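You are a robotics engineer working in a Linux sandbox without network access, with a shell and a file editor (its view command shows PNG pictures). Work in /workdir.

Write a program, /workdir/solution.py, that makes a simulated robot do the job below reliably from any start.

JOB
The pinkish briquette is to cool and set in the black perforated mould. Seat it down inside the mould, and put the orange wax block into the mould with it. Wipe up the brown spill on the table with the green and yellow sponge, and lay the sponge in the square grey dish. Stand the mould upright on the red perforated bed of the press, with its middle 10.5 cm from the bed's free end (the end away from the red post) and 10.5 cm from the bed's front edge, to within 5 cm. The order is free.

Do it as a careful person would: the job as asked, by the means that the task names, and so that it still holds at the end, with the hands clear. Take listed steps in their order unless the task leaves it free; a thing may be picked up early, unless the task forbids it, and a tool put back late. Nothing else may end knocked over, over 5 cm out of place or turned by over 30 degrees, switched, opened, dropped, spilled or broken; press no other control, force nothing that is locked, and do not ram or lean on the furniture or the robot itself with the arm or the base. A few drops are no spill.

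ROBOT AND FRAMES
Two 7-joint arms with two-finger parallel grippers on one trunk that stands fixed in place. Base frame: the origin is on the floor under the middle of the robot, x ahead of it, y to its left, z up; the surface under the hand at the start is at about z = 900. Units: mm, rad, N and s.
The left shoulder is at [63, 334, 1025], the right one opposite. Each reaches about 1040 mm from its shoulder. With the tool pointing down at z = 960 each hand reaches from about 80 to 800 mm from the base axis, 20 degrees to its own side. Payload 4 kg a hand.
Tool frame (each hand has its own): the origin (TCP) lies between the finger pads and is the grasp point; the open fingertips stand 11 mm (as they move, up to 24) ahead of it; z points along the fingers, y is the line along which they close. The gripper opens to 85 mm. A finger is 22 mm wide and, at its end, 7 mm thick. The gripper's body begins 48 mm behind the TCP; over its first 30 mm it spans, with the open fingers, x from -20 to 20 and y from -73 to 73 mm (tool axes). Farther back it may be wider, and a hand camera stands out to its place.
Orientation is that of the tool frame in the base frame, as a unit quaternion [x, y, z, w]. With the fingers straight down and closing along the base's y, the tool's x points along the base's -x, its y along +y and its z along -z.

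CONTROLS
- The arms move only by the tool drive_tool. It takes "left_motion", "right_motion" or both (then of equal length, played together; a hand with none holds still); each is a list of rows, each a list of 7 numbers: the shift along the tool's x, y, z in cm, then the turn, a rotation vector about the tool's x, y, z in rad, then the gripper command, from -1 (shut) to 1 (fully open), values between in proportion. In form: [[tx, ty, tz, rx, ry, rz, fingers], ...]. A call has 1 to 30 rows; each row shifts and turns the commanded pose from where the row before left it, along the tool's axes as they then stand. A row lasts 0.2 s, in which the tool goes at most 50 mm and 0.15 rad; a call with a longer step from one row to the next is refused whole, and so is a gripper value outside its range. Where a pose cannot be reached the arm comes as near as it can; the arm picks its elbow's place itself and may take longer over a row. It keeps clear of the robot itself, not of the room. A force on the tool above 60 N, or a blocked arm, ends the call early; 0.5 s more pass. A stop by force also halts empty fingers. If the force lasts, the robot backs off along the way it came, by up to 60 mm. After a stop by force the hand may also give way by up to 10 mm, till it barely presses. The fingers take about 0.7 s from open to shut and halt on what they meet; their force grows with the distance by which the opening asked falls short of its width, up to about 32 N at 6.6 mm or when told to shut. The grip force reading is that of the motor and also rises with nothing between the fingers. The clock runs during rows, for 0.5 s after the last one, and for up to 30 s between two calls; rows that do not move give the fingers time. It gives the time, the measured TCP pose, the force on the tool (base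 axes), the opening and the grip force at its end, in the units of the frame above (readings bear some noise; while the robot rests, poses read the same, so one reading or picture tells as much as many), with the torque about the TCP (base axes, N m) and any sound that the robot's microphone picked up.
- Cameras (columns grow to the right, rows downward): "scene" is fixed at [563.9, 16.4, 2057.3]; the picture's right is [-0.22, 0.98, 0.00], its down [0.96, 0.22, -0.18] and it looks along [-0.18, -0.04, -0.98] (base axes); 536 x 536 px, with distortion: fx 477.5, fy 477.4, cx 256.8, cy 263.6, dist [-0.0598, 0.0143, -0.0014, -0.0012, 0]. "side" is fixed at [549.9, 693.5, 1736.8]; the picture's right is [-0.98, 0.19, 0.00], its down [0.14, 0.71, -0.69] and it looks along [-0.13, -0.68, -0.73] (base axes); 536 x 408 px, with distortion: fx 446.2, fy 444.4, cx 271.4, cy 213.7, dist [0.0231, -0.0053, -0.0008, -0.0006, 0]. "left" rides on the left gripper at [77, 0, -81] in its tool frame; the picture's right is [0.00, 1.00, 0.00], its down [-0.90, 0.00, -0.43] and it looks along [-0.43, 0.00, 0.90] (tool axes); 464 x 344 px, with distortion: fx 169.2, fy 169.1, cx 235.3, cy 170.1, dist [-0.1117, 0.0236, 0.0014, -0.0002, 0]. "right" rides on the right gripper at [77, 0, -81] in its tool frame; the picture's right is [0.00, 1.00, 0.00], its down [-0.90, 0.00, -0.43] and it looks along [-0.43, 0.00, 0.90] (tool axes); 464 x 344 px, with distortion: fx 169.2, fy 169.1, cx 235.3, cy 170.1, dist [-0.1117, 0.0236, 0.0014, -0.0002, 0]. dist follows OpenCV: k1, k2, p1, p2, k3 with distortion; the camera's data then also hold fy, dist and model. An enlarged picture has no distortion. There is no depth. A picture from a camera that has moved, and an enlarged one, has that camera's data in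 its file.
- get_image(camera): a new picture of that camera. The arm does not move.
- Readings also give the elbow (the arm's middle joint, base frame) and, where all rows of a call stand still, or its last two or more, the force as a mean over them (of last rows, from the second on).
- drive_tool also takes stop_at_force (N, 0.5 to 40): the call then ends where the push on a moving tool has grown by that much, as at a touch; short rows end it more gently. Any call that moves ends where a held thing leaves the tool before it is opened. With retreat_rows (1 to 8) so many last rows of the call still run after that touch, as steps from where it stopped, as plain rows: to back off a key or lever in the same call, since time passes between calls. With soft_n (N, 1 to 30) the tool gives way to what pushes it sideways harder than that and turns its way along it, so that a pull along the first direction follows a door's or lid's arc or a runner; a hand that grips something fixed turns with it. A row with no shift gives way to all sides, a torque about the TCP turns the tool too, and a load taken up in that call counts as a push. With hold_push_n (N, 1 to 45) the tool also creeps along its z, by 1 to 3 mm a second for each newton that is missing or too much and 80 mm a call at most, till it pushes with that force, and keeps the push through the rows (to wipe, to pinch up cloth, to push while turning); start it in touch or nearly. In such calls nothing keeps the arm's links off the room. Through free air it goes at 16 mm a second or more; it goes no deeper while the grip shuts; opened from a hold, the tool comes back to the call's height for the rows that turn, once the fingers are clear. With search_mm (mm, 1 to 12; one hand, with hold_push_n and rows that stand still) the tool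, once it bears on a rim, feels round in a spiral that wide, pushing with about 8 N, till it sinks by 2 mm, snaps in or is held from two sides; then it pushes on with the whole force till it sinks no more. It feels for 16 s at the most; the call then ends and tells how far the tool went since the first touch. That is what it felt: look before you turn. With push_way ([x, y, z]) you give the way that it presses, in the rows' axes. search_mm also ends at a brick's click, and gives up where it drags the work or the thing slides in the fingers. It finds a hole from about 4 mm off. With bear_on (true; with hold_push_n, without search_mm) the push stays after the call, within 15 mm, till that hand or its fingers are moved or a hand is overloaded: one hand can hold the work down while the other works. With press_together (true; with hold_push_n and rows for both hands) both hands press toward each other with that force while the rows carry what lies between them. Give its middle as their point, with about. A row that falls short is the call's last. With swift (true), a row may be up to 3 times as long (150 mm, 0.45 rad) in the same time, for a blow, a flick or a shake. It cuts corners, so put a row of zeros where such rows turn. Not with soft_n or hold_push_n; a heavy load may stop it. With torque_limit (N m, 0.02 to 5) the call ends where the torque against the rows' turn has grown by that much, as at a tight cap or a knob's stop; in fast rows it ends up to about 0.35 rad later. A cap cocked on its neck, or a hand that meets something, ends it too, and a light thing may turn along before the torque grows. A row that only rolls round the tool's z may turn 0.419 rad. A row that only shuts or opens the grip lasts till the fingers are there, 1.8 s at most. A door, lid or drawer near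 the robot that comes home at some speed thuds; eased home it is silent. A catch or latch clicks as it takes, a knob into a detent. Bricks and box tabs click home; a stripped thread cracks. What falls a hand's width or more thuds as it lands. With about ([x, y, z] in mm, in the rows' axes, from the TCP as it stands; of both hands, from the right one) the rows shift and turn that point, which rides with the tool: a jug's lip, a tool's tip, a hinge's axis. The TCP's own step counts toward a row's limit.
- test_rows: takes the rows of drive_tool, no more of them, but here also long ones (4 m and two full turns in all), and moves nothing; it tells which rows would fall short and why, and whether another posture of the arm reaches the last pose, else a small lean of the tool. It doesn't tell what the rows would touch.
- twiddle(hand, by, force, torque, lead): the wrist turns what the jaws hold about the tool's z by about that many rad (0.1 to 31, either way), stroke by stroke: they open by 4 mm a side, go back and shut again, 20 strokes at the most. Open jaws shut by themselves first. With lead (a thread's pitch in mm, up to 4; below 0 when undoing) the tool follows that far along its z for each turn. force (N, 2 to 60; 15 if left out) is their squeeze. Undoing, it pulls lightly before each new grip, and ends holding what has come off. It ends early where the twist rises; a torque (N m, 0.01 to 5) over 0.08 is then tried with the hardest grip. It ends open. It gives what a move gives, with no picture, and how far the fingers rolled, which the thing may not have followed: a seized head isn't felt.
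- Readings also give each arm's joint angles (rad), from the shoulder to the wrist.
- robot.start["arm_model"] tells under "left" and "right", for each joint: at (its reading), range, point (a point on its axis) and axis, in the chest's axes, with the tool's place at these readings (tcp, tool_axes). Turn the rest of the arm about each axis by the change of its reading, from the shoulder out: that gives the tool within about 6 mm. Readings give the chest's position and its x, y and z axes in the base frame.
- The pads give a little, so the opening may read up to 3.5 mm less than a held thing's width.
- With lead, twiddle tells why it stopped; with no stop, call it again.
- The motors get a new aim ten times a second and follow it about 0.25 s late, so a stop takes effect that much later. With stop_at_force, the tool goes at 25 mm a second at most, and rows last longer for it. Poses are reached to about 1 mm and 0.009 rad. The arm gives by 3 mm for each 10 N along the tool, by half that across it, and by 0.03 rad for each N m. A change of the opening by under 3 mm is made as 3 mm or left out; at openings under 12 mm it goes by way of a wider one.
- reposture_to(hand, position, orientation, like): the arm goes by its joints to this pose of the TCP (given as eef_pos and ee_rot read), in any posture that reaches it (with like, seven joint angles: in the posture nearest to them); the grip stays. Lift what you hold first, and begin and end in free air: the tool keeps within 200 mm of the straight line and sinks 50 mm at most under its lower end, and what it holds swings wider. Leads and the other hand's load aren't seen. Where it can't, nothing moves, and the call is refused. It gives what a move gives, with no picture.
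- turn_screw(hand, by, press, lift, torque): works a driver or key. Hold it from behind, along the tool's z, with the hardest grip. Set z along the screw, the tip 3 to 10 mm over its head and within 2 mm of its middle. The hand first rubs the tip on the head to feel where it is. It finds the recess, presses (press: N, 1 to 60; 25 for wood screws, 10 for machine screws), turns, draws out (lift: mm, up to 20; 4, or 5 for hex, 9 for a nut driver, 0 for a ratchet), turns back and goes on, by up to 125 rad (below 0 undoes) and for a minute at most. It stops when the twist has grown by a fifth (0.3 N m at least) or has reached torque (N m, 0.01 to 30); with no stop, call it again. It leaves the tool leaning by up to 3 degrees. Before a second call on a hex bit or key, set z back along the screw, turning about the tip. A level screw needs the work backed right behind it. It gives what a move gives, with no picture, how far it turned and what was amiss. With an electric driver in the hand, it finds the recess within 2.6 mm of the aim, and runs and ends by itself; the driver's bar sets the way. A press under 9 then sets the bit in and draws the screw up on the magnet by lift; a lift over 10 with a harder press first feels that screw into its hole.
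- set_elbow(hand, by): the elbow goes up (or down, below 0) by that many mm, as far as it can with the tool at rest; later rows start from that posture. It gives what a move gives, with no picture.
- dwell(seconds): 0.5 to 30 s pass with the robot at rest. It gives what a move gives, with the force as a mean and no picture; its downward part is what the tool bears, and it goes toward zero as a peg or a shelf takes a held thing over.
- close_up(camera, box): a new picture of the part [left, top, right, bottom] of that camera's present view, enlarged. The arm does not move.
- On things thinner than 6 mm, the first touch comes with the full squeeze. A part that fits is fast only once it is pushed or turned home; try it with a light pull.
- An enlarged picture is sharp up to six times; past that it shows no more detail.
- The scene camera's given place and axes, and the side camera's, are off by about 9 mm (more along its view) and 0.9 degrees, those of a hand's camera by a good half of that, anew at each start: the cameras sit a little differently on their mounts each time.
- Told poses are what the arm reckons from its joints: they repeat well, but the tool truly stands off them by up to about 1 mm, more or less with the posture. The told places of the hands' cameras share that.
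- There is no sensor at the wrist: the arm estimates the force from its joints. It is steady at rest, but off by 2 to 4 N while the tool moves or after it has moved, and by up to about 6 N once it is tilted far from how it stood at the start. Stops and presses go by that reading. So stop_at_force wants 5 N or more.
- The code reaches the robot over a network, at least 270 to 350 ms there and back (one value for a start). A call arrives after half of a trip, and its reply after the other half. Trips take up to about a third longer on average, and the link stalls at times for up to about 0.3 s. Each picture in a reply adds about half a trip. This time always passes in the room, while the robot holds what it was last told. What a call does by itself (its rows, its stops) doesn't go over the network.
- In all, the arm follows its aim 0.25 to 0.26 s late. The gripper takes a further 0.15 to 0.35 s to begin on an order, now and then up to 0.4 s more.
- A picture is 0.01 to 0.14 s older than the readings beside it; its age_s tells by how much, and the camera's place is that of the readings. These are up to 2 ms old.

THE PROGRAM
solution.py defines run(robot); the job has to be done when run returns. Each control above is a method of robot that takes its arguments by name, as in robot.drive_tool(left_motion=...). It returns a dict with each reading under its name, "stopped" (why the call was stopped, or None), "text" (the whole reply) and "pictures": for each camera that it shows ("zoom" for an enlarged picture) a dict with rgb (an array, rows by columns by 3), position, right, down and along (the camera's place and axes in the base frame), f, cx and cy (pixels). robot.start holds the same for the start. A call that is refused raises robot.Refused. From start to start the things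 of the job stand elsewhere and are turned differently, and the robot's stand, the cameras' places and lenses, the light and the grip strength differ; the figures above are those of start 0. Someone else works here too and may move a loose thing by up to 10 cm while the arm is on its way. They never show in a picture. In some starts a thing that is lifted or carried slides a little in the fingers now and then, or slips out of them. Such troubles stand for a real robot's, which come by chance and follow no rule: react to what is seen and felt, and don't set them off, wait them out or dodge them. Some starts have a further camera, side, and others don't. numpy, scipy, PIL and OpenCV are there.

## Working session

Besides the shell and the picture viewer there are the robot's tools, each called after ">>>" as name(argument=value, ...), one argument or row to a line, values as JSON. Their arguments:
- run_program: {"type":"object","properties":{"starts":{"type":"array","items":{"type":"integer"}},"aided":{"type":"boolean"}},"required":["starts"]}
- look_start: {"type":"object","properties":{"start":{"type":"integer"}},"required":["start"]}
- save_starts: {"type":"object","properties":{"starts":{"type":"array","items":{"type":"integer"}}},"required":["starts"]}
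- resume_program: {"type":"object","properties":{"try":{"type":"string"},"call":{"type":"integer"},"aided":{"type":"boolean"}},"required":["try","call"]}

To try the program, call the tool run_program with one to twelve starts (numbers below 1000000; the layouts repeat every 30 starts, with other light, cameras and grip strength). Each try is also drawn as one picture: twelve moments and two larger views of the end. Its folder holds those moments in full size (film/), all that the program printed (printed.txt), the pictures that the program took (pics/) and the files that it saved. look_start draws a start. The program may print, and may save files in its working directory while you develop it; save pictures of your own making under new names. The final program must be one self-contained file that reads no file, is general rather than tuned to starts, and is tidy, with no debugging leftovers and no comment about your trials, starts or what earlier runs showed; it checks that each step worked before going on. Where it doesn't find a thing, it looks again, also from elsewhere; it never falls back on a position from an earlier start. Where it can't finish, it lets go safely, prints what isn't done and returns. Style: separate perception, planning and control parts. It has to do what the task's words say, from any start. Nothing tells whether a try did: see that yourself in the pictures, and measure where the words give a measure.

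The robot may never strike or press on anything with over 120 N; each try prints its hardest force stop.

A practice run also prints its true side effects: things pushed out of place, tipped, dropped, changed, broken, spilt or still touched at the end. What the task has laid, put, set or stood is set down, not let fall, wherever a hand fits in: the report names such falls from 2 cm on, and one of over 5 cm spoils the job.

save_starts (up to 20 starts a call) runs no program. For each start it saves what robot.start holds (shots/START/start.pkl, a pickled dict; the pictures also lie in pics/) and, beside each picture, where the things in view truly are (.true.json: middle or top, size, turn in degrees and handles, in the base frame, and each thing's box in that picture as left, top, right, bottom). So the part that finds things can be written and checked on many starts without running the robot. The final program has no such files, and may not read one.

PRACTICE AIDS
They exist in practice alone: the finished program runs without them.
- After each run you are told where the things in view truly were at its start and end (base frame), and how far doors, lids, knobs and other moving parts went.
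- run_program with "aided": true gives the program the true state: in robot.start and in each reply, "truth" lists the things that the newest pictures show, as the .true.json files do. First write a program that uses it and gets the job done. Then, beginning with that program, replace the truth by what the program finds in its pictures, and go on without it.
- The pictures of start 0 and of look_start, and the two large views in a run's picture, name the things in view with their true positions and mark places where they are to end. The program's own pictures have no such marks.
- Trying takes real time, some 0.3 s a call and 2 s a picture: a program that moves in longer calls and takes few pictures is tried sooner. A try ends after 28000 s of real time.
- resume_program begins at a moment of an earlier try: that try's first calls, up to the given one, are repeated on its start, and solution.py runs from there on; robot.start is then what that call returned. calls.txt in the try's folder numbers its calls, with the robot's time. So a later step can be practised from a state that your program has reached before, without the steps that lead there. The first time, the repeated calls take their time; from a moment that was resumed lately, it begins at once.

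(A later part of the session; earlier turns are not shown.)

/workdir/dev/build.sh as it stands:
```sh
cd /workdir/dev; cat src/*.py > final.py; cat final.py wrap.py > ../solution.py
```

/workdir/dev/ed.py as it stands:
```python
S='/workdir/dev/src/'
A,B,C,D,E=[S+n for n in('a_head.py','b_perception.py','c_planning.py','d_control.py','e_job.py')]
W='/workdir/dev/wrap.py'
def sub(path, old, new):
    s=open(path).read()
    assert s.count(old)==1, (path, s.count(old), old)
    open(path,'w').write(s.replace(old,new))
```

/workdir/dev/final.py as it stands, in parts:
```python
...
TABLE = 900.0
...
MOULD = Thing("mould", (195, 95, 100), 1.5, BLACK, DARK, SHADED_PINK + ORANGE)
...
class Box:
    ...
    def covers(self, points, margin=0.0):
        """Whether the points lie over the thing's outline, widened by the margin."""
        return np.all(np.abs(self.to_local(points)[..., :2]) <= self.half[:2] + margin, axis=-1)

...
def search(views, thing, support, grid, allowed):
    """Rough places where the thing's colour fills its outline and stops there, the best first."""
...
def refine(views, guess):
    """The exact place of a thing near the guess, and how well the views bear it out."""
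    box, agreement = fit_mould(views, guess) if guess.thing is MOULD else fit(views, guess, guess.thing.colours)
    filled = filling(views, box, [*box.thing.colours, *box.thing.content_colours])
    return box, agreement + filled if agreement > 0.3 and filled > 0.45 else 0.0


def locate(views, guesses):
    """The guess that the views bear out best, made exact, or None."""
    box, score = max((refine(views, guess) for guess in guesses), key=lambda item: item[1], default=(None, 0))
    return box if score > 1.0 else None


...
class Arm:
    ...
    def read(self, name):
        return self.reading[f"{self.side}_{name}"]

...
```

```bash
cd /workdir; cat dev/src/e_job.py; cat dev/inject2.py
```

```text
# ======================================================================================
# The job
# ======================================================================================

ATTEMPTS = 5
HOVER = 25.0                # of the fingertips or the load over what they come down on
SKIM = 12.0                 # of a load that is only shifted on the press's bed
GOAL_TOLERANCE = 15.0
SEAT_TOLERANCE = 6.0
SPILL_TOLERANCE = 0.03
NUDGES = [(0, 0), (0, 0), (0, 2.5), (0, -2.5), (4, 0), (-4, 0), (8, 0), (-8, 0)]     # ahead and aside


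class Workbench:
    """What is known of the scene, and the skills of finding, taking and setting down."""

    def __init__(self, robot):
        self.eyes = Eyes(robot)
        self.arms = {side: Arm(robot, side) for side in ("right", "left")}
        self.on_table = self.press = self.tub = self.spill = None
        self.places = {}

    # ---- looking

    def look(self, arm):
        arm.rest()
        return [self.eyes.hand_view(arm.side, arm.tool, arm.load and arm.load.box(arm.tool))]

    def tour(self, arm):
        """Views of the table from all of the arm's survey poses."""
        views = []
        for pose in survey_poses(arm.side):
            self.travel(arm, pose)
            views += self.look(arm)
        return views

    def calibrate(self, arm):
        arm.set_jaws(FULL_OPENING)
        shots = [(self.eyes.picture(arm.side), arm.tool)]
        for pose in survey_poses(arm.side):
            arm.move(pose)
            arm.rest()
            shots.append((self.eyes.picture(arm.side), arm.tool))
        arm.move(parking_pose(arm.side))
        return self.eyes.calibrate(arm.side, shots)

    def survey(self):
        """Calibrate both hand cameras, and find the press and all that lies on the table."""
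        views = [view for arm in self.arms.values() for view in self.calibrate(arm)]
        self.on_table = table_outline(views)
        bed = find_bed(views, self.on_table) or find_bed(views + self.eyes.fixed_views(), self.on_table)
        if bed is None:
            raise Setback("the press is not to be seen")
        self.press = Press(bed)
        self.tub = find_tub(views)
        for thing in (MOULD, BRIQUETTE, WAX, SPONGE, DISH):
            self.places[thing] = self.scan(views, thing, Grid.workspace(4))
        self.spill = find_spill(views, Grid.workspace(3), self.on_bare_table)

    def on_bare_table(self, points):
        taken = [box.covers(points, 20) for box in (self.press.bed, *self.places.values()) if box]
        return self.on_table(points) & ~np.any(taken, axis=0)

    def scan(self, views, thing, grid, guess=None):
        """The thing as the views show it within the grid, on the table or on the press's bed, or None."""
        bed, head, mould = self.press.bed, self.press.head, self.places.get(MOULD)
        guesses = search(views, thing, TABLE, grid, lambda points: self.on_table(points) & ~bed.covers(points))
        guesses += search(views, thing, bed.top, grid, lambda points: bed.covers(points) & ~head.covers(points, 30))
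        guesses += [guess] if guess else []
        if mould and thing is not MOULD and bed.covers(mould.centre):
            guesses = [box for box in guesses if not mould.covers(box.centre, 10)]
        found = locate(views, guesses)
        if found and mould and thing is MOULD and bed.covers(found.centre):
            return found.facing_like(mould)     # against the press's dark mat its handle doesn't show
        return found

    def wider_views(self, arm):
        """Sets of views of the whole table, each from elsewhere than the last."""
        self.park(arm)
        yield self.eyes.fixed_views()[:1]
        for each in sorted(self.arms.values(), key=lambda other: other is not arm):
            views = self.tour(each)
            self.park(each)
            yield views

    def heading_for(self, arm, box):
        if self.press.bed.covers(box.centre):
            return nearest_turn(box.yaw, self.press.heading)
        held = arm.load and arm.load.origin.thing
        others = [other for thing, other in self.places.items() if thing not in (box.thing, held)]
        return choose_heading(arm.side, box, arm.load, list(filter(None, [*others, self.press.head, self.tub])))

    def examine(self, arm, box):
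        """Look from above until the thing lies where the camera was aimed; gives its place, or None."""
        for _ in range(3):
            self.travel(arm, look_pose(box, self.heading_for(arm, box), arm.load))
            aim, box = box, self.scan(self.look(arm), box.thing, Grid.around(box.centre, 240, 3), box)
            if box is None or aim.matches(box, 15, 15, 10):
                break
        return box

    def find(self, arm, thing):
        """The thing's exact place, by a close look where it was last seen or where wider looks show it."""
        leads = itertools.chain([self.places[thing]],
                                (self.scan(views, thing, Grid.workspace(4)) for views in self.wider_views(arm)))
        for lead in leads:
            box = lead and self.examine(arm, lead)
            if box:
                self.places[thing] = box
                return box
        raise Setback(f"the {thing.name} is not to be seen")

    def lies_still(self, arm, box):
        seen = locate(self.look(arm), [box])
        return seen is not None and box.matches(seen, *((12, 12, 10) if arm.load else (10, 6, 5)))

    # ---- moving

    def follow_route(self, arm, goal):
        height = TRANSIT
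        if arm.load:
            held = arm.load.origin.thing
            tops = [box.top for thing, box in self.places.items()
                    if box and thing is not held and not self.press.bed.covers(box.centre)]
            height = max(tops, default=TABLE) + HOVER + arm.load.hang
        for pose in self.press.route(arm.pose, goal, height):
            arm.move(pose)

    def travel(self, arm, goal):
        """Go there. A wound shoulder is unwound in front of the press; with a load, only if need be."""
        with suppress(OutOfReach):
            self.follow_route(arm, goal)
        if arm.is_wound and not (arm.load and arm.is_at(goal, 12, 5)):
            with suppress(OutOfReach):
                self.follow_route(arm, self.press.in_lane(arm.pose).at_height(ALOFT))
                arm.unwind()
        self.follow_route(arm, goal)

    def park(self, arm):
        self.travel(arm, parking_pose(arm.side))

    def hover(self, arm, thing, aim, rise):
        """Bring the hand over the pose that aim gives for the thing, following the thing if it is moved."""
        box = None
        for _ in range(3):
            earlier, box = box, self.find(arm, thing)
            pose = aim(box, self.heading_for(arm, box))
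            if arm.load is None:
                arm.set_jaws(self.press.grip_for(box).open_to)
            self.travel(arm, pose.shifted(up=rise))
            if (earlier and earlier.matches(box, 6, 6, 4)) or self.lies_still(arm, box):
                return box, pose
            if arm.load is None:
                arm.set_jaws(FULL_OPENING)
        raise Setback(f"the {thing.name} is not where the hand came down")

    def lower(self, arm, pose, rise, force, leeway, nudges=NUDGES[:2]):
        """Creep down to the pose. What is met more than the leeway above it is tried again, nudged aside."""
        for ahead, aside in nudges:
            aim = pose.shifted(ahead, aside)
            arm.settle(aim.shifted(up=rise))
            touched = arm.feel(aim.shifted(up=-HOVER if arm.load else 0), force)
            if arm.load and not touched:
                raise Setback(f"there is nothing under the {arm.load.origin.thing.name}")
            if arm.pose.height < pose.height + leeway:
                return
            rise = min(rise, arm.pose.height - pose.height + 8)
            arm.move(aim.shifted(up=rise))
        raise Setback("something is in the hand's way")

    def take(self, arm, thing):
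        grip_for, rise = self.press.grip_for, GRIPS[thing].depth + HOVER
        arm.set_jaws(FULL_OPENING)
        box, pose = self.hover(arm, thing, lambda seen, heading: grasp_pose(seen, heading, grip_for(seen)), rise)
        grip = grip_for(box)
        self.lower(arm, pose, rise, force=8, leeway=grip.depth / 3, nudges=NUDGES[:4])
        offset = pose.axes.T @ (box.centre - arm.pose.position)
        offset[1] = pose.axes[:, 1] @ (box.centre - pose.position)
        arm.set_jaws(grip.shut_to)
        if not arm.holds(grip):
            raise Setback(f"the jaws missed the {thing.name}")
        arm.load, squeeze = Load(box, pose, grip, offset), arm.read("grasp_force")
        arm.move(arm.pose.shifted(up=SKIM if self.press.bed.covers(box.centre) else HOVER))
        if not arm.has_load() or arm.read("grasp_force") < squeeze / 3:
            raise Setback(f"the {thing.name} is loose in the jaws")

    def unload(self, arm):
        """Note that what the hand held now rests below it."""
        box, bed = arm.load.box(arm.tool), self.press.bed
        support = bed.top if bed.covers(box.centre) else TABLE
        self.places[box.thing] = Box.standing(box.thing, box.centre, box.yaw, support)
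        arm.load = None

    def let_go(self, arm):
        """Open the jaws as far as need be, and draw the hand up and away."""
        grip, pose = arm.load.grip, arm.pose
        self.unload(arm)
        arm.set_jaws(grip.release_to)
        arm.move(pose.shifted(up=grip.depth + 15))
        arm.set_jaws(FULL_OPENING)

    def set_down(self, arm, pose, rise):
        grip = arm.load.grip
        self.travel(arm, pose.shifted(up=rise))
        self.lower(arm, pose, rise, grip.landing_force, leeway=max(grip.depth / 2, 18))
        self.let_go(arm)

    def put_back(self, arm):
        """Set the load down where it was taken from, or else on whatever is under it."""
        with suppress(Setback):
            with suppress(OutOfReach):
                arm.move(arm.pose.shifted(up=HOVER))
            self.travel(arm, arm.load.taken_at.shifted(up=arm.load.grip.depth + HOVER))
        with suppress(Setback):
            if arm.has_load() and arm.feel(arm.pose.at_height(TABLE), arm.load.grip.landing_force):
                self.let_go(arm)

    def recover(self, arm):
        """After a setback: put back what is still held, or note where it fell, and get the hand clear."""
        with suppress(Setback):     # a stop may also end the call that follows it
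            arm.rest()
        if arm.has_load():
            self.put_back(arm)
        if arm.load:
            self.unload(arm)
        with suppress(Setback):
            arm.set_jaws(max(arm.opening_asked, min(arm.tool.opening + 20, FULL_OPENING)))
        with suppress(Setback):
            arm.move(arm.pose.at_height(max(arm.pose.height, self.press.clear_height(arm.pose))))
            arm.set_jaws(FULL_OPENING)


class Job:
    """The steps of the job. Each inspection gives the next step that is still to do, or None."""

    def __init__(self, bench):
        self.bench, self.press = bench, bench.press
        press_side, other_side = ("left", "right") if self.press.goal[1] > 0 else ("right", "left")
        self.press_arm, self.wiping_arm = bench.arms[press_side], bench.arms[other_side]
        self.briquette_seated = self.spill_outlined = False
        self.doubted_place = None

    # ---- the mould and its contents

    def inspect_press(self):
        bench, arm = self.bench, self.press_arm
        if not (bench.places[MOULD] and self.press.bed.covers(bench.places[MOULD].centre)):
            return self.stand_the_mould
        mould = bench.find(arm, MOULD)
        if flat_distance(mould.centre, self.press.goal_for(mould)) > GOAL_TOLERANCE:
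            return self.stand_the_mould
        views = bench.look(arm)
        if not self.briquette_seated:
            return self.seat_the_briquette if shows_briquette_in(views, mould) else self.insert_the_briquette
        if locate_within(views, WAX, mould, seated_briquette(mould).top) is None:
            return self.add_the_wax
        return None

    def stand_the_mould(self):
        arm, press = self.press_arm, self.press
        self.bench.take(arm, MOULD)
        turned = arm.load.box(replace(arm.pose, heading=press.heading))
        pose = arm.load.standing(press.goal_for(turned), press.heading, press.bed.top)
        self.bench.set_down(arm, pose, rise=SKIM if press.bed.covers(arm.load.origin.centre) else SKIM + HOVER)

    def carry_over_the_mould(self, thing, look_from):
        """Take the thing there, checking on the way that the mould is in place; gives its pose at the rim."""
        bench, arm, mould = self.bench, self.press_arm, self.bench.places[MOULD]
        bench.take(arm, thing)
        at_rim = arm.load.standing(mould.centre, nearest_turn(mould.yaw, self.press.heading), mould.top)
        bench.travel(arm, at_rim.shifted(ahead=-look_from, up=HOVER))
        confirmed = self.doubted_place and self.doubted_place.matches(mould, 6, 6, 4)     # by a close look since
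        if not (confirmed or shows_mould_at(bench.look(arm), mould)):
            self.doubted_place = mould
            raise Setback("the mould is not where it stood")
        arm.move(at_rim.shifted(up=HOVER))
        return at_rim

    def insert_the_briquette(self):
        """The fingers don't fit in beside it, so it is lowered until they rest on the rim."""
        bench, arm, grip = self.bench, self.press_arm, GRIPS[BRIQUETTE]
        at_rim = self.carry_over_the_mould(BRIQUETTE, look_from=160)
        sinking = BRIQUETTE.size[2] - grip.depth - FINGER_HALF_WIDTH * np.sin(np.radians(grip.tilt))
        bench.lower(arm, at_rim.shifted(up=-sinking), sinking + HOVER, grip.landing_force, leeway=10, nudges=NUDGES)
        bench.let_go(arm)

    def seat_the_briquette(self):
        """Feel with shut fingers that it lies on the mould's floor, and push it there if it doesn't."""
        arm, mould = self.press_arm, self.bench.places[MOULD]
        pose = touch_pose(seated_briquette(mould), nearest_turn(mould.yaw, self.press.heading))
        above = pose.at_height(arm.pose.height)
        arm.set_jaws(0)
        arm.move(above)
        for force in (6, 20, 35):
            touched = arm.feel(pose.shifted(up=-12), force)
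            self.briquette_seated = touched and arm.pose.height < pose.height + SEAT_TOLERANCE
            if self.briquette_seated or not touched:
                break
            arm.move(arm.pose.shifted(up=8))
        arm.move(above)
        arm.set_jaws(FULL_OPENING)

    def add_the_wax(self):
        at_rim = self.carry_over_the_mould(WAX, look_from=40)
        sinking = MOULD.size[2] - MOULD_WALL - BRIQUETTE.size[2]
        self.bench.set_down(self.press_arm, at_rim.shifted(up=-sinking), sinking + HOVER)

    # ---- the spill and the sponge

    def inspect_table(self):
        bench, arm = self.bench, self.wiping_arm
        if not self.spill_outlined:
            self.outline_the_spill()
            return self.wipe_the_spill
        if not self.spill_is_gone():
            return self.wipe_the_spill
        dish = bench.find(arm, DISH)
        if locate_within(bench.look(arm), SPONGE, dish, dish.bottom + DISH_FLOOR) is None:
            return self.lay_the_sponge_in_the_dish
        return None

    def outline_the_spill(self):
        bench, arm = self.bench, self.wiping_arm
        leads = itertools.chain([bench.spill], (find_spill(views, Grid.workspace(3), bench.on_bare_table)
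                                                for views in bench.wider_views(arm)))
        for lead in leads:
            if lead is not None:
                bench.travel(arm, spill_look_pose(arm.side, lead, self.press.heading))
                bench.spill = find_spill(bench.look(arm), Grid.around(lead.mean(axis=0), 150, 2), bench.on_bare_table)
                self.spill_outlined = bench.spill is not None
                if self.spill_outlined:
                    return
        raise Setback("the spill is not to be seen")

    def spill_is_gone(self):
        bench, arm = self.bench, self.wiping_arm
        bench.travel(arm, spill_look_pose(arm.side, bench.spill, self.press.heading, arm.load))
        return spill_left(bench.look(arm), bench.spill) < SPILL_TOLERANCE

    def wipe_the_spill(self):
        bench, arm = self.bench, self.wiping_arm
        bench.take(arm, SPONGE)
        strokes = [arm.load.standing(point, self.press.heading, TABLE)
                   for point in wiping_strokes(bench.spill, self.press.heading)]
        for _ in range(3):
            bench.travel(arm, strokes[0].shifted(up=HOVER))
            bench.lower(arm, strokes[0], HOVER, force=5, leeway=18)
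            for pose in strokes[1:]:
                arm.rub(pose, force=6)
            if self.spill_is_gone():
                break
        self.lay_the_sponge_in_the_dish()

    def lay_the_sponge_in_the_dish(self):
        bench, arm = self.bench, self.wiping_arm
        if arm.load is None:
            bench.take(arm, SPONGE)
        rise = DISH.size[2] - DISH_FLOOR + HOVER
        _, pose = bench.hover(arm, DISH, lambda box, heading: arm.load.standing(
            box.centre, heading, box.bottom + DISH_FLOOR), rise)
        bench.set_down(arm, pose, rise)

    # ---- the whole

    def work_off(self, arm, inspect):
        """Do the steps that the inspection asks for, and park the arm; gives whether it asks for no more."""
        attempts = Counter()
        while max(attempts.values(), default=0) < ATTEMPTS:
            step = inspect
            try:
                wanted = inspect()
                if wanted is None:
                    self.bench.park(arm)
                    return True
                step = wanted
                step()
            except Setback as setback:
                print(f"Setback in '{step.__name__.replace('_', ' ')}': {setback}")
                self.bench.recover(arm)
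            attempts[step] += 1
        self.bench.park(arm)
        return False

    def do(self, undone):
        """Work off both parts of the job, and look at the first once more; strikes out what is done."""
        press_part = PRESS_PART, self.press_arm, self.inspect_press
        for part, arm, inspect in (press_part, (TABLE_PART, self.wiping_arm, self.inspect_table), press_part):
            undone.add(part)
            if self.work_off(arm, inspect):
                undone.remove(part)


PRESS_PART = "the mould on the press with the briquette and the wax in it"
TABLE_PART = "the spill wiped up and the sponge in the dish"


def run(robot):
    bench, undone = Workbench(robot), {PRESS_PART, TABLE_PART}
    try:
        bench.survey()
        Job(bench).do(undone)
    except Exception as error:      # whatever went wrong, the hands must end empty and clear
        print(f"Giving up: {error}")
        for arm in bench.arms.values():
            arm.abandon()
    for part in sorted(undone):
        print(f"Not done: {part}.")

# ---------------- dev: displace the mould on the bed with the arm itself
_PLAN={(342,-297):('e',60),(307,-187):('e',88),(370,-270):('f',80),(525,-185):('e',-95),(386,-215):('f',-90),(479,-398):('e',70),(565,-248):('f',65)}
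_I=dict(job=None,done=False)
_wb=Workbench.__init__
def _wbi(self,robot):
    _wb(self,robot); c=np.array([t for t in robot.start['truth'] if 'sponge' in t['name']][0]['centre'][:2])
    _I['job']=_PLAN[min(_PLAN,key=lambda k:np.linalg.norm(c-k))]; _L('INJECT plan',_I['job'])
Workbench.__init__=_wbi
_stm,_atw=Job.stand_the_mould,Job.add_the_wax
def _displace(self,kind):
    if _I['done'] or _I['job'][0]!=kind: return
    _I['done']=True; P=self.press; s=np.array([0,_I['job'][1],0.]); m=self.bench.places[MOULD]; _L('INJECT displace',s)
    g=HANDLE_GRIP if m.axes[:,1]@s<0 else GRIPS[MOULD]
    P.goal=P.goal+s; P.grip_for=lambda b:g
    try: _stm(self)
    finally: P.goal=P.goal-s; del P.grip_for; _L('INJECT over')
    self.bench.places[MOULD]=m
def stand_the_mould(self): _stm(self); _displace(self,'e')
def add_the_wax(self): _atw(self); _displace(self,'f')
Job.stand_the_mould,Job.add_the_wax=stand_the_mould,add_the_wax
```

```bash
cd /workdir; ls runs | tail -15; cat dev/wrap.py; for r in 038_start51 038_start82; do echo == $r; ls runs/$r | head; grep -n -i -E "inject|setback|scan|bed" runs/$r/printed.txt | head -60; done
```

```text
035_start28
035_start29
036_start212
036_start222
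036_start51
036_start52
036_start56
036_start57
036_start58
037_start51
038_start242
038_start51
038_start82
038_start86
038_start88


# ---------------- dev wrapper
import builtins as _b, pickle as _pk, traceback as _tb, time as _time
np.set_printoptions(precision=1, suppress=True, linewidth=200)
_log=open('log.txt','w'); _REC=[]; _S=dict(truth={},t=0,tag='')
def _L(*a): _b.print(*a,file=_log,flush=True)
def print(*a): _L('PRINT',*a); _b.print(*[str(x)[:100] for x in a])
_KEY={MOULD:'mould',BRIQUETTE:'wet',WAX:'wax b',DISH:'dish',BED:'loading',SPONGE:'sponge'}
def _true(th):
    for nm,t in _S['truth'].items():
        if _KEY[th] in nm:
            if th is MOULD: return Box(th,np.array(t['centre'])+20*direction(t['yaw']),turn('z',t['yaw']+90)),t
            if th is BRIQUETTE: return Box(th,np.array(t['centre']),turn('z',t['yaw']+90)),t
            if th is BED: return Box(th,np.array(t['top'])+[1.5,-118.5,-22.5],turn('z',90)),t
            if th is SPONGE:
                c=np.array(t['corners'])[:,:2]; e=max([c[1]-c[0],c[2]-c[1]],key=np.linalg.norm)
                return Box(th,np.array(t['centre']),turn('z',bearing(e))),t
            return Box(th,np.array(t['centre']),turn('z',t['yaw'])),t
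    return None,None
def _fmt(b):
    if not isinstance(b,Box): return str(b)
    o='%s %s yaw %.1f'%(b.thing.name,b.centre,b.yaw)
    t,raw=_true(b.thing)
    if t is not None:
        per=90 if b.thing is DISH else 360 if b.thing is MOULD else 180
        o+=' ERR %s %.1f tilt %s'%(t.to_local(b.centre),nearest_turn(b.yaw,t.yaw,per)-t.yaw,raw.get('tilt'))
    return o
class _Proxy:
    def __init__(s,r): s.r=r; s.start=r.start; s.Refused=r.Refused; s.n=0; s.last=r.start
    def __getattr__(s,name):
        def call(**k):
            r=getattr(s.r,name)(**k); s.n+=1
            if name=='get_image':
                c=k['camera']
                for t in r.get('truth') or []: _S['truth'][t['name']]=t
                hand=c in('left','right')
                _REC.append(dict(tag=_S['tag'],n=s.n,cam=c,pic=r['pictures'][c],truth=r.get('truth'),p=np.array(s.last[c+'_eef_pos']) if hand else None,R=Rotation.from_quat(s.last[c+'_ee_rot']).as_matrix() if hand else None,open=s.last[c+'_opening'] if hand else None))
                _L('   #%d picture %s rec %d'%(s.n,c,len(_REC)-1))
            elif name=='reposture_to':
                s.last=r; _L('   #%d UNWIND'%s.n,k['hand'],np.array(r[k['hand']+'_joint angles']),r.get('stopped'))
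            elif name=='drive_tool':
                s.last=r; side='left' if 'left_motion' in k else 'right'; g=lambda x:r.get(side+'_'+x)
                R=Rotation.from_quat(g('ee_rot')).as_matrix()
                _L('   #%d t=%.0f %s rows %d %s p %s h %.0f F %s open %s %s q %s'%(s.n,r['t'],side[0],len(k[side+'_motion']),{a:b for a,b in k.items() if 'motion' not in a} or '',np.array(g('eef_pos')),bearing(R[:,1])+90,g('wrist_force'),g('opening'),g('grasp_force'),np.round(g('joint angles'),1)),('STOP '+r['stopped'][:100]) if r['stopped'] else '')
                for l in r['text'].split('\n'):
                    if not l.startswith(('left_','right_','t:','chest','left joints allow','right joints allow','stopped','truth')): _L('   >>',l[:300])
            return r
        return call
def _wrap(cls,name):
    f=getattr(cls,name)
    def g(self,*a,**k):
        d=' '.join(x.name if isinstance(x,Thing) else x.thing.name if isinstance(x,Box) else '' for x in a).strip()
        old=_S['tag']; _S['tag']=name+':'+d; _L('>',name,d)
        try: r=f(self,*a,**k)
        finally: _S['tag']=old
        if r is not None and name!='calibrate': _L('<',name,d,getattr(r,'__name__',None) or (_fmt(r[0]) if isinstance(r,tuple) else _fmt(r)))
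        return r
    g.__name__=name; setattr(cls,name,g)
for _n in 'calibrate examine find lies_still hover lower take let_go set_down recover'.split(): _wrap(Workbench,_n)
for _n in [n for n,f in vars(Job).items() if callable(f) and not n.startswith('_') and n not in('work_off','do','carry_over_the_mould')]: _wrap(Job,_n)
_refine=refine
def refine(views,guess):
    b,s=_refine(views,guess); _L('      refine',_fmt(b),'score %.2f'%s,'from',guess.centre); return b,s
_sbi=shows_briquette_in
def shows_briquette_in(v,m):
    _L('      briq filling %.2f'%filling(v,seated_briquette(m),SHADED_PINK+ORANGE)); return _sbi(v,m)
_sma=shows_mould_at
def shows_mould_at(v,m):
    _L('      mould filling %.2f'%filling(v,m,DARK+GLOOM+SHADED_PINK)); return _sma(v,m)
_sv=Workbench.survey
def _survey(self):
    _sv(self); _L('SURVEY bed',_fmt(self.press.bed),'goal',self.press.goal,'tub',self.tub and self.tub.centre)
    for b in self.places.values(): _L('SURVEY',_fmt(b))
Workbench.survey=_survey
_spill_left=spill_left
def spill_left(v,s):
    r=_spill_left(v,s); _L('      spill_left %.3f'%r,len(s),s.mean(0)); return r
_cm=calibrate_mount
def calibrate_mount(v):
    m=_cm(v); _S.setdefault('mounts',[]).append((m,np.median([x.wood for x in v],0))); _L('mount',m); return m
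_run=run
def run(robot):
    t0=_time.process_time()
    try: _run(_Proxy(robot))
    except BaseException:
        _L(_tb.format_exc()); raise
    finally:
        _L('cpu %.0f'%(_time.process_time()-t0)); _pk.dump((_REC,_S.get('mounts')),open('rec2.pkl','wb'))
== 038_start51
calls.txt
film
film.png
log.txt
pics
printed.txt
rec2.pkl
solution.py
== 038_start82
calls.txt
film
film.png
log.txt
pics
printed.txt
rec2.pkl
solution.py
1:Setback in 'stand the mould': the left hand met something on its way
```

```bash
cd /workdir; for r in 038_start51 038_start82; do echo == $r; grep -n -E "SURVEY bed|INJECT" runs/$r/log.txt; awk '/INJECT over/{f=1} f' runs/$r/log.txt | grep -v "^   #[0-9]* t=" | head -50 | cut -c1-190; done
```

```text
== 038_start51
1:INJECT plan ('e', 88)
59:SURVEY bed press bed [676.6  86.4 922.5] yaw 89.7 ERR [-0.1  4.9  0. ] -0.3 tilt None goal [675.7 222.9 945. ] tub [ 684.  558. 1085.]
110:INJECT displace [ 0. 88.  0.]
173:INJECT over
INJECT over
> inspect_press 
> find mould
> examine mould
   #91 picture left rec 17
      refine mould [676.5 342.  950. ] yaw -176.1 ERR [ -6.2 -32.7 -45. ] 0.9 tilt 0 score 1.31 from [696.7 342.7 950. ]
      refine mould [644.6 339.8 950. ] yaw -176.7 ERR [ 25.7 -32.2 -45. ] 0.3 tilt 0 score 1.35 from [642.7 330.7 950. ]
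      refine mould [675.2 341.6 950. ] yaw -176.5 ERR [ -4.9 -32.4 -45. ] 0.5 tilt 0 score 1.34 from [660.7 375.7 950. ]
      refine mould [672.3 329.  995. ] yaw -177.7 ERR [ -1.4 -20.    0. ] -0.7 tilt 0 score 0.00 from [669.7 315.7 995. ]
      refine mould [675.6 328.9 995. ] yaw -177.6 ERR [ -4.7 -19.7   0. ] -0.6 tilt 0 score 0.00 from [717.7 324.7 995. ]
      refine mould [623.3 326.4 995. ] yaw -177.2 ERR [ 47.7 -20.    0. ] -0.2 tilt 0 score 1.04 from [621.7 312.7 995. ]
      refine mould [696.9 184.3 995. ] yaw -179.0 ERR [-18.4 125.8   0. ] -2.0 tilt 0 score 0.00 from [675.7 222.7 995. ]
   #95 picture left rec 18
      refine mould [651.  341.2 950. ] yaw -0.5 ERR [ 19.3 -33.2 -45. ] 176.5 tilt 0 score 1.03 from [644.6 330.8 950. ]
      refine mould [710.1 319.7 950. ] yaw -22.6 ERR [-38.6  -8.7 -45. ] 154.4 tilt 0 score 0.00 from [701.6 327.8 950. ]
      refine mould [577.2 315.  950. ] yaw 158.6 ERR [ 94.3 -11.  -45. ] -24.4 tilt 0 score 0.00 from [569.6 306.8 950. ]
      refine mould [672.1 309.5 995. ] yaw -176.4 ERR [-0.2 -0.5  0. ] 0.6 tilt 0 score 1.22 from [671.6 303.8 995. ]
      refine mould [672.8 309.8 995. ] yaw -176.9 ERR [-0.8 -0.8  0. ] 0.1 tilt 0 score 1.27 from [719.6 306.8 995. ]
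      refine mould [673. 310. 995.] yaw -177.3 ERR [-1.1 -1.   0. ] -0.3 tilt 0 score 1.26 from [623.6 300.8 995. ]
      refine mould [651.2 341.1 950. ] yaw -0.4 ERR [ 19.1 -33.1 -45. ] 176.6 tilt 0 score 1.04 from [644.6 339.8 950. ]
   #99 picture left rec 19
      refine mould [697.4 225.5 995. ] yaw -178.8 ERR [ 0.5 10.5  0. ] 0.2 tilt 0 score 1.17 from [699.8 228.8 995. ]
      refine mould [704.8 225.3 995. ] yaw 1.2 ERR [-6.9 10.8  0. ] -179.8 tilt 0 score 0.00 from [747.8 228.8 995. ]
      refine mould [598.7 222.7 995. ] yaw -178.1 ERR [99.2 11.6  0. ] 0.9 tilt 0 score 0.00 from [651.8 228.8 995. ]
      refine mould [695.6 319.1 995. ] yaw -179.9 ERR [  0.6 -83.1   0. ] -0.9 tilt 0 score 0.00 from [672.8 309.8 995. ]
< examine mould mould [697.4 225.5 995. ] yaw -178.8 ERR [ 0.5 10.5  0. ] 0.2 tilt 0
< find mould mould [697.4 225.5 995. ] yaw -178.8 ERR [ 0.5 10.5  0. ] 0.2 tilt 0
< inspect_press  stand_the_mould
> stand_the_mould 
> take mould
> hover mould
> find mould
> examine mould
   #102 picture left rec 20
      refine mould [568.7 262.7 950. ] yaw 143.1 ERR [128.5 -28.9 -45. ] -37.9 tilt 0 score 0.00 from [568.4 249.5 950. ]
      refine mould [697.8 235.2 995. ] yaw -179.3 ERR [-0.2  0.8  0. ] -0.3 tilt 0 score 1.36 from [694.4 234.5 995. ]
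      refine mould [698.4 235.4 995. ] yaw -179.9 ERR [-0.8  0.7  0. ] -0.9 tilt 0 score 1.39 from [646.4 234.5 995. ]
      refine mould [697.9 235.2 995. ] yaw -179.4 ERR [-0.2  0.8  0. ] -0.4 tilt 0 score 1.34 from [742.4 234.5 995. ]
      refine mould [697.8 235.2 995. ] yaw -179.3 ERR [-0.2  0.8  0. ] -0.3 tilt 0 score 1.36 from [697.4 225.5 995. ]
< examine mould mould [698.4 235.4 995. ] yaw -179.9 ERR [-0.8  0.7  0. ] -0.9 tilt 0
< find mould mould [698.4 235.4 995. ] yaw -179.9 ERR [-0.8  0.7  0. ] -0.9 tilt 0
> lies_still mould
   #107 picture left rec 21
      refine mould [698.5 247.  995. ] yaw -179.6 ERR [ -1.1 -11.    0. ] -0.6 tilt 0 score 1.27 from [698.4 235.4 995. ]
< lies_still mould False
> find mould
> examine mould
   #112 picture left rec 22
      refine mould [694.7 391.  950. ] yaw -0.6 ERR [   0.3 -155.1  -45. ] 178.4 tilt 0 score 0.00 from [689.4 364.4 950. ]
      refine mould [556.  213.1 950. ] yaw 30.0 ERR [142.   20.4 -45. ] -151.0 tilt 0 score 0.00 from [569.4 223.4 950. ]
== 038_start82
1:INJECT plan ('f', 80)
59:SURVEY bed press bed [727.5  86.9 922.5] yaw 89.6 ERR [0.4 4.  0. ] -0.4 tilt None goal [726.9 223.4 945. ] tub [ 732.  558. 1085.]
264:INJECT displace [ 0. 80.  0.]
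327:INJECT over
INJECT over
> inspect_press 
> find mould
> examine mould
   #166 picture left rec 29
      refine mould [611.5 322.3 950. ] yaw -178.2 ERR [110.7 -23.3 -45. ] 0.8 tilt 0 score 0.00 from [671.8 346.5 950. ]
      refine mould [712.3 326.1 950. ] yaw -180.0 ERR [  9.9 -25.3 -45. ] -1.0 tilt 0 score 1.28 from [749.8 352.5 950. ]
      refine mould [607.3 380.  950. ] yaw 105.4 ERR [114. -81. -45.] -75.6 tilt 0 score 0.00 from [608.8 367.5 950. ]
      refine mould [727.7 303.7 995. ] yaw 178.2 ERR [-5.1 -2.6  0. ] -2.8 tilt 0 score 0.00 from [725.8 313.5 995. ]
      refine mould [760.4 262.6 995. ] yaw 165.3 ERR [-37.   39.1   0. ] -15.7 tilt 0 score 0.00 from [725.8 223.5 995. ]
   #169 picture left rec 30
      refine mould [647.9 247.1 950. ] yaw -89.5 ERR [ 75.7  52.5 -45. ] 89.5 tilt 0 score 0.00 from [616.3 254.1 950. ]
      refine mould [723.8 300.9 995. ] yaw -179.6 ERR [-1.1  0.1  0. ] -0.6 tilt 0 score 1.33 from [718.3 293.1 995. ]
      refine mould [706.6 346.2 950. ] yaw -3.3 ERR [ 15.3 -45.5 -45. ] 175.7 tilt 0 score 0.00 from [712.3 326.1 950. ]
   #172 picture left rec 31
      refine mould [644.6 252.8 950. ] yaw -89.5 ERR [ 78.9  46.9 -45. ] 89.5 tilt 0 score 0.00 from [621.8 261.9 950. ]
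      refine mould [648.5 396.6 950. ] yaw -93.5 ERR [ 72.5 -96.9 -45. ] 85.5 tilt 0 score 0.00 from [633.8 333.9 950. ]
      refine mould [724.8 300.4 995. ] yaw -179.7 ERR [-2.2  0.6  0. ] -0.7 tilt 0 score 1.29 from [717.8 297.9 995. ]
      refine mould [673.5 270.8 995. ] yaw -89.4 ERR [49.7 29.4  0. ] 89.6 tilt 0 score 0.00 from [651.8 249.9 995. ]
      refine mould [724.8 300.4 995. ] yaw -179.6 ERR [-2.1  0.6  0. ] -0.6 tilt 0 score 1.27 from [723.8 300.9 995. ]
< examine mould mould [724.8 300.4 995. ] yaw -179.7 ERR [-2.2  0.6  0. ] -0.7 tilt 0
< find mould mould [724.8 300.4 995. ] yaw -179.7 ERR [-2.2  0.6  0. ] -0.7 tilt 0
< inspect_press  stand_the_mould
> stand_the_mould 
> take mould
> hover mould
> find mould
> examine mould
   #174 picture left rec 32
      refine mould [650.2 396.5 950. ] yaw -94.6 ERR [ 70.8 -96.7 -45. ] 84.4 tilt 0 score 0.00 from [634.8 333.4 950. ]
      refine mould [644.6 252.9 950. ] yaw -89.5 ERR [ 78.9  46.8 -45. ] 89.5 tilt 0 score 0.00 from [619.8 261.4 950. ]
      refine mould [724.9 300.3 995. ] yaw -179.7 ERR [-2.2  0.7  0. ] -0.7 tilt 0 score 1.29 from [718.8 297.4 995. ]
      refine mould [673.4 270.9 995. ] yaw -89.7 ERR [49.8 29.2  0. ] 89.3 tilt 0 score 0.00 from [652.8 249.4 995. ]
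      refine mould [724.8 300.3 995. ] yaw -179.6 ERR [-2.2  0.7  0. ] -0.6 tilt 0 score 1.29 from [724.8 300.4 995. ]
< examine mould mould [724.9 300.3 995. ] yaw -179.7 ERR [-2.2  0.7  0. ] -0.7 tilt 0
< find mould mould [724.9 300.3 995. ] yaw -179.7 ERR [-2.2  0.7  0. ] -0.7 tilt 0
> lies_still mould
   #179 picture left rec 33
      refine mould [724.9 311.9 995. ] yaw -179.4 ERR [ -2.4 -10.8   0. ] -0.4 tilt 0 score 1.12 from [724.9 300.3 995. ]
< lies_still mould False
> find mould
> examine mould
   #184 picture left rec 34
      refine mould [644.1 338.  950. ] yaw -89.4 ERR [ 77.9 -38.4 -45. ] 89.6 tilt 0 score 0.00 from [634.9 333.3 950. ]
      refine mould [644.9 253.8 950. ] yaw -89.5 ERR [ 78.6  45.9 -45. ] 89.5 tilt 0 score 0.00 from [619.9 264.3 950. ]
      refine mould [710.1 288.7 950. ] yaw -179.4 ERR [ 12.8  12.  -45. ] -0.4 tilt 0 score 1.34 from [682.9 336.3 950. ]
      refine mould [724.8 300.5 995. ] yaw -179.6 ERR [-2.2  0.6  0. ] -0.6 tilt 0 score 1.26 from [718.9 297.3 995. ]
      refine mould [673.5 271.1 995. ] yaw -89.5 ERR [49.7 29.1  0. ] 89.5 tilt 0 score 0.00 from [652.9 249.3 995. ]
      refine mould [724.8 300.5 995. ] yaw -179.6 ERR [-2.2  0.6  0. ] -0.6 tilt 0 score 1.26 from [724.9 300.3 995. ]
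< examine mould mould [710.1 288.7 950. ] yaw -179.4 ERR [ 12.8  12.  -45. ] -0.4 tilt 0
```

```bash
cd /workdir/dev; cp -r src src_bak4; python3 - <<'EOF'
from ed import *
sub(B,'''def locate(views, guesses):
    """The guess that the views bear out best, made exact, or None."""
    box, score = max((refine(views, guess) for guess in guesses), key=lambda item: item[1], default=(None, 0))
    return box if score > 1.0 else None
''','''def locate(views, guesses, possible=lambda box: True):
    """The guess that the views bear out best, made exact, or None."""
    fits = [refine(views, guess) for guess in guesses]
    box, score = max((item for item in fits if possible(item[0])), key=lambda item: item[1], default=(None, 0))
    return box if score > 1.0 else None
''')
sub(E,'''        bed, head, mould = self.press.bed, self.press.head, self.places.get(MOULD)
        guesses = search(views, thing, TABLE, grid, lambda points: self.on_table(points) & ~bed.covers(points))
''','''        bed, head, mould = self.press.bed, self.press.head, self.places.get(MOULD)
        room = thing.size[1] / 2 - 10       # on the table, its middle is at least this far from the bed
        guesses = search(views, thing, TABLE, grid, lambda points: self.on_table(points) & ~bed.covers(points, room))
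''')
sub(E,'''        found = locate(views, guesses)
''','''        found = locate(views, guesses, lambda box: box.bottom > TABLE + 20 or not bed.covers(box.centre, room))
''')
EOF
sh build.sh; awk 'length>120' final.py; cat inject2.py >> ../solution.py; python3 -c "import ast;ast.parse(open('/workdir/solution.py').read())"
```

```text
(no output)
```

>>> run_program(
  starts=[111,112,118,116],
  aided=true,
)

```text
start 111: the program ran to its end; ended at 557 s after 307 calls; force stops 0; side effects: none; picture: runs/039_start111/film.png
truly, at the start (base frame, mm): wet paper briquette middle [390.0, 370.0, 928.0], turned 0.0 degrees; briquette mould middle [400.0, 130.0, 950.0], turned 0.0 degrees; wax block middle [490.0, 300.0, 911.0], turned -90.0 degrees; sponge middle [307.0, -187.0, 916.0]; clip dish middle [670.0, -368.0, 912.0], turned -93.0 degrees; press loading bed top [680.0, 205.0, 945.0], turned -90.0 degrees; briquette press lever middle [680.0, 140.0, 1324.0], turned to -0.0 degrees (shut 0.0, open 38.0); briquette press ram middle [680.0, -45.0, 1092.0], slid to 0.0 (shut -2.0, open 50.0); rubber glove middle [510.0, 563.0, 1028.0], its own corners [[547.0, 617.0, 973.0], [555.0, 519.0, 973.0], [485.0, 530.0, 952.0], [474.0, 608.0, 975.0]], 35% lying open; pulp wad middle [645.0, 505.0, 952.0], turned -83.0 degrees
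truly, at the end (base frame, mm): wet paper briquette middle [675.0, 202.0, 977.0], turned -91.0 degrees; briquette mould middle [676.0, 224.0, 995.0], turned -91.0 degrees; wax block middle [676.0, 202.0, 1017.0], turned 179.0 degrees; sponge middle [673.0, -369.0, 920.0]; clip dish middle [669.0, -368.0, 912.0], turned -93.0 degrees; press loading bed top [680.0, 205.0, 945.0], turned -90.0 degrees; rubber glove middle [499.0, 575.0, 1028.0], its own corners [[542.0, 624.0, 973.0], [539.0, 526.0, 973.0], [472.0, 545.0, 952.0], [469.0, 623.0, 974.0]], 34% lying open; rubber glove middle [548.0, 699.0, 1026.0], its own corners [[556.0, 751.0, 979.0], [491.0, 680.0, 980.0], [542.0, 646.0, 959.0], [596.0, 707.0, 942.0]], 32% lying open; wax marker middle [562.0, -574.0, 913.0], turned -158.0 degrees; pulp wad middle [627.0, 502.0, 952.0], turned -90.0 degrees; pulp wad middle [608.0, 600.0, 952.0], turned -61.0 degrees
truly, parts that move: briquette press lever turns from 0 (shut) to 38 (open) degrees: -0 at the start, -0 to -0 on the way, -0 at the end; briquette press ram slides from -2 (shut) to 50 (open) mm: 0 at the start, 0 to 0 on the way, 0 at the end; wipes tub lid turns from 0 (shut) to 120 (open) degrees: -0 at the start, -0 to -0 on the way, -0 at the end
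Setback in 'inspect press': stopped in row 7 (left hand): the arm was blocked (forearm on something

start 112: the program ran to its end; ended at 605 s after 332 calls; force stops 0; side effects: none; picture: runs/039_start112/film.png
truly, at the start (base frame, mm): wet paper briquette middle [440.0, 370.0, 928.0], turned 0.0 degrees; briquette mould middle [387.0, 78.0, 950.0], turned 95.0 degrees; wax block middle [540.0, 300.0, 911.0], turned -90.0 degrees; sponge middle [370.0, -270.0, 916.0]; clip dish middle [624.0, -323.0, 912.0], turned -122.0 degrees; press loading bed top [730.0, 205.0, 945.0], turned -90.0 degrees; briquette press ram middle [730.0, -45.0, 1092.0], slid to 0.0 (shut -2.0, open 50.0); briquette press lever middle [730.0, 140.0, 1324.0], turned to -0.0 degrees (shut 0.0, open 38.0)
truly, at the end (base frame, mm): wet paper briquette middle [724.0, 216.0, 977.0], turned -89.0 degrees; briquette mould middle [725.0, 199.0, 995.0], turned 91.0 degrees; wax block middle [727.0, 218.0, 1017.0], turned -179.0 degrees; sponge middle [623.0, -324.0, 920.0]; clip dish middle [624.0, -323.0, 912.0], turned -122.0 degrees; press loading bed top [730.0, 205.0, 945.0], turned -90.0 degrees; rubber glove middle [560.0, 563.0, 1028.0], its own corners [[597.0, 617.0, 973.0], [605.0, 519.0, 973.0], [535.0, 530.0, 952.0], [524.0, 608.0, 975.0]], 35% lying open; rubber glove middle [595.0, 692.0, 1026.0], its own corners [[596.0, 745.0, 979.0], [540.0, 667.0, 981.0], [595.0, 639.0, 959.0], [642.0, 704.0, 942.0]], 32% lying open
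truly, parts that move: briquette press ram slides from -2 (shut) to 50 (open) mm: 0 at the start, 0 to 0 on the way, 0 at the end; briquette press lever turns from 0 (shut) to 38 (open) degrees: -0 at the start, -0 to -0 on the way, -0 at the end; wipes tub lid turns from 0 (shut) to 120 (open) degrees: -0 at the start, -0 to -0 on the way, -0 at the end

start 118: the program ran to its end; ended at 507 s after 289 calls; force stops 0; side effects: none; picture: runs/039_start118/film.png
truly, at the start (base frame, mm): wet paper briquette middle [390.0, 320.0, 928.0], turned 0.0 degrees; briquette mould middle [400.0, 80.0, 950.0], turned 0.0 degrees; wax block middle [490.0, 250.0, 911.0], turned -90.0 degrees; sponge middle [342.0, -297.0, 916.0]; clip dish middle [509.0, -411.0, 912.0], turned -77.0 degrees; press loading bed top [680.0, 155.0, 945.0], turned -90.0 degrees; briquette press lever middle [680.0, 90.0, 1324.0], turned to -0.0 degrees (shut 0.0, open 38.0); briquette press ram middle [680.0, -95.0, 1092.0], slid to 0.0 (shut -2.0, open 50.0); rubber glove middle [510.0, 513.0, 1028.0], its own corners [[547.0, 567.0, 973.0], [555.0, 469.0, 973.0], [485.0, 480.0, 952.0], [474.0, 558.0, 975.0]], 35% lying open
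truly, at the end (base frame, mm): wet paper briquette middle [674.0, 173.0, 977.0], turned -88.0 degrees; briquette mould middle [675.0, 153.0, 995.0], turned 92.0 degrees; wax block middle [675.0, 174.0, 1017.0], turned -178.0 degrees; sponge middle [511.0, -410.0, 920.0]; clip dish middle [508.0, -411.0, 912.0], turned -77.0 degrees; press loading bed top [680.0, 155.0, 945.0], turned -90.0 degrees; rubber glove middle [510.0, 513.0, 1028.0], its own corners [[547.0, 567.0, 973.0], [555.0, 469.0, 973.0], [485.0, 480.0, 952.0], [474.0, 558.0, 975.0]], 35% lying open; rubber glove middle [545.0, 642.0, 1026.0], its own corners [[546.0, 695.0, 979.0], [490.0, 617.0, 981.0], [545.0, 589.0, 959.0], [592.0, 654.0, 942.0]], 32% lying open; pulp wad middle [615.0, 550.0, 952.0], turned -54.0 degrees; wax marker middle [562.0, -624.0, 913.0], turned -158.0 degrees; pulp wad middle [645.0, 455.0, 952.0], turned -83.0 degrees
truly, parts that move: briquette press lever turns from 0 (shut) to 38 (open) degrees: -0 at the start, -0 to -0 on the way, -0 at the end; briquette press ram slides from -2 (shut) to 50 (open) mm: 0 at the start, 0 to 0 on the way, 0 at the end; wipes tub lid turns from 0 (shut) to 120 (open) degrees: -0 at the start, -0 to -0 on the way, -0 at the end

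start 116: the program ran to its end; ended at 960 s after 482 calls; force stops 0; side effects: mould tipped; picture: runs/039_start116/film.png
truly, at the start (base frame, mm): wet paper briquette middle [440.0, 320.0, 928.0], turned 0.0 degrees; briquette mould middle [415.0, 76.0, 950.0], turned -169.0 degrees; wax block middle [540.0, 250.0, 911.0], turned -90.0 degrees; sponge middle [386.0, -215.0, 916.0]; clip dish middle [432.0, -418.0, 912.0], turned 93.0 degrees; press loading bed top [730.0, 155.0, 945.0], turned -90.0 degrees; briquette press lever middle [730.0, 90.0, 1324.0], turned to -0.0 degrees (shut 0.0, open 38.0); briquette press ram middle [730.0, -95.0, 1092.0], slid to 0.0 (shut -2.0, open 50.0)
truly, at the end (base frame, mm): wet paper briquette middle [731.0, 162.0, 989.0], turned 90.0 degrees; briquette mould middle [730.0, 146.0, 1013.0], turned 90.0 degrees; wax block middle [733.0, 68.0, 956.0], turned 175.0 degrees; sponge middle [432.0, -418.0, 920.0]; clip dish middle [432.0, -418.0, 912.0], turned 93.0 degrees; press loading bed top [730.0, 155.0, 945.0], turned -90.0 degrees; rubber glove middle [560.0, 513.0, 1028.0], its own corners [[597.0, 567.0, 973.0], [605.0, 469.0, 973.0], [535.0, 480.0, 952.0], [524.0, 558.0, 975.0]], 35% lying open; rubber glove middle [595.0, 642.0, 1026.0], its own corners [[596.0, 695.0, 979.0], [540.0, 617.0, 981.0], [595.0, 589.0, 959.0], [642.0, 654.0, 942.0]], 32% lying open
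truly, parts that move: briquette press lever turns from 0 (shut) to 38 (open) degrees: -0 at the start, -0 to -0 on the way, -0 at the end; briquette press ram slides from -2 (shut) to 50 (open) mm: 0 at the start, 0 to 0 on the way, 0 at the end
Setback in 'add the wax': the left hand met something on its way
Setback in 'inspect press': the left hand fell short of its aim
Setback in 'inspect press': the left hand fell short of its aim
Setback in 'inspect press': the left hand fell short of its aim
Setback in 'inspect press': the left hand fell short of its aim
Setback in 'inspect press': the left hand fell short of its aim
Setback in 'inspect press': the left hand fell short of its aim
Setback in 'inspect press': the mould is not to be seen
Setback in 'inspect press': the mould is not to be seen
Setback in 'inspect press': the left hand fell short of its aim
Setback in 'inspect press': the left hand fell short of its aim
Not done: the mould on the press with the briquette and the wax in it.
```

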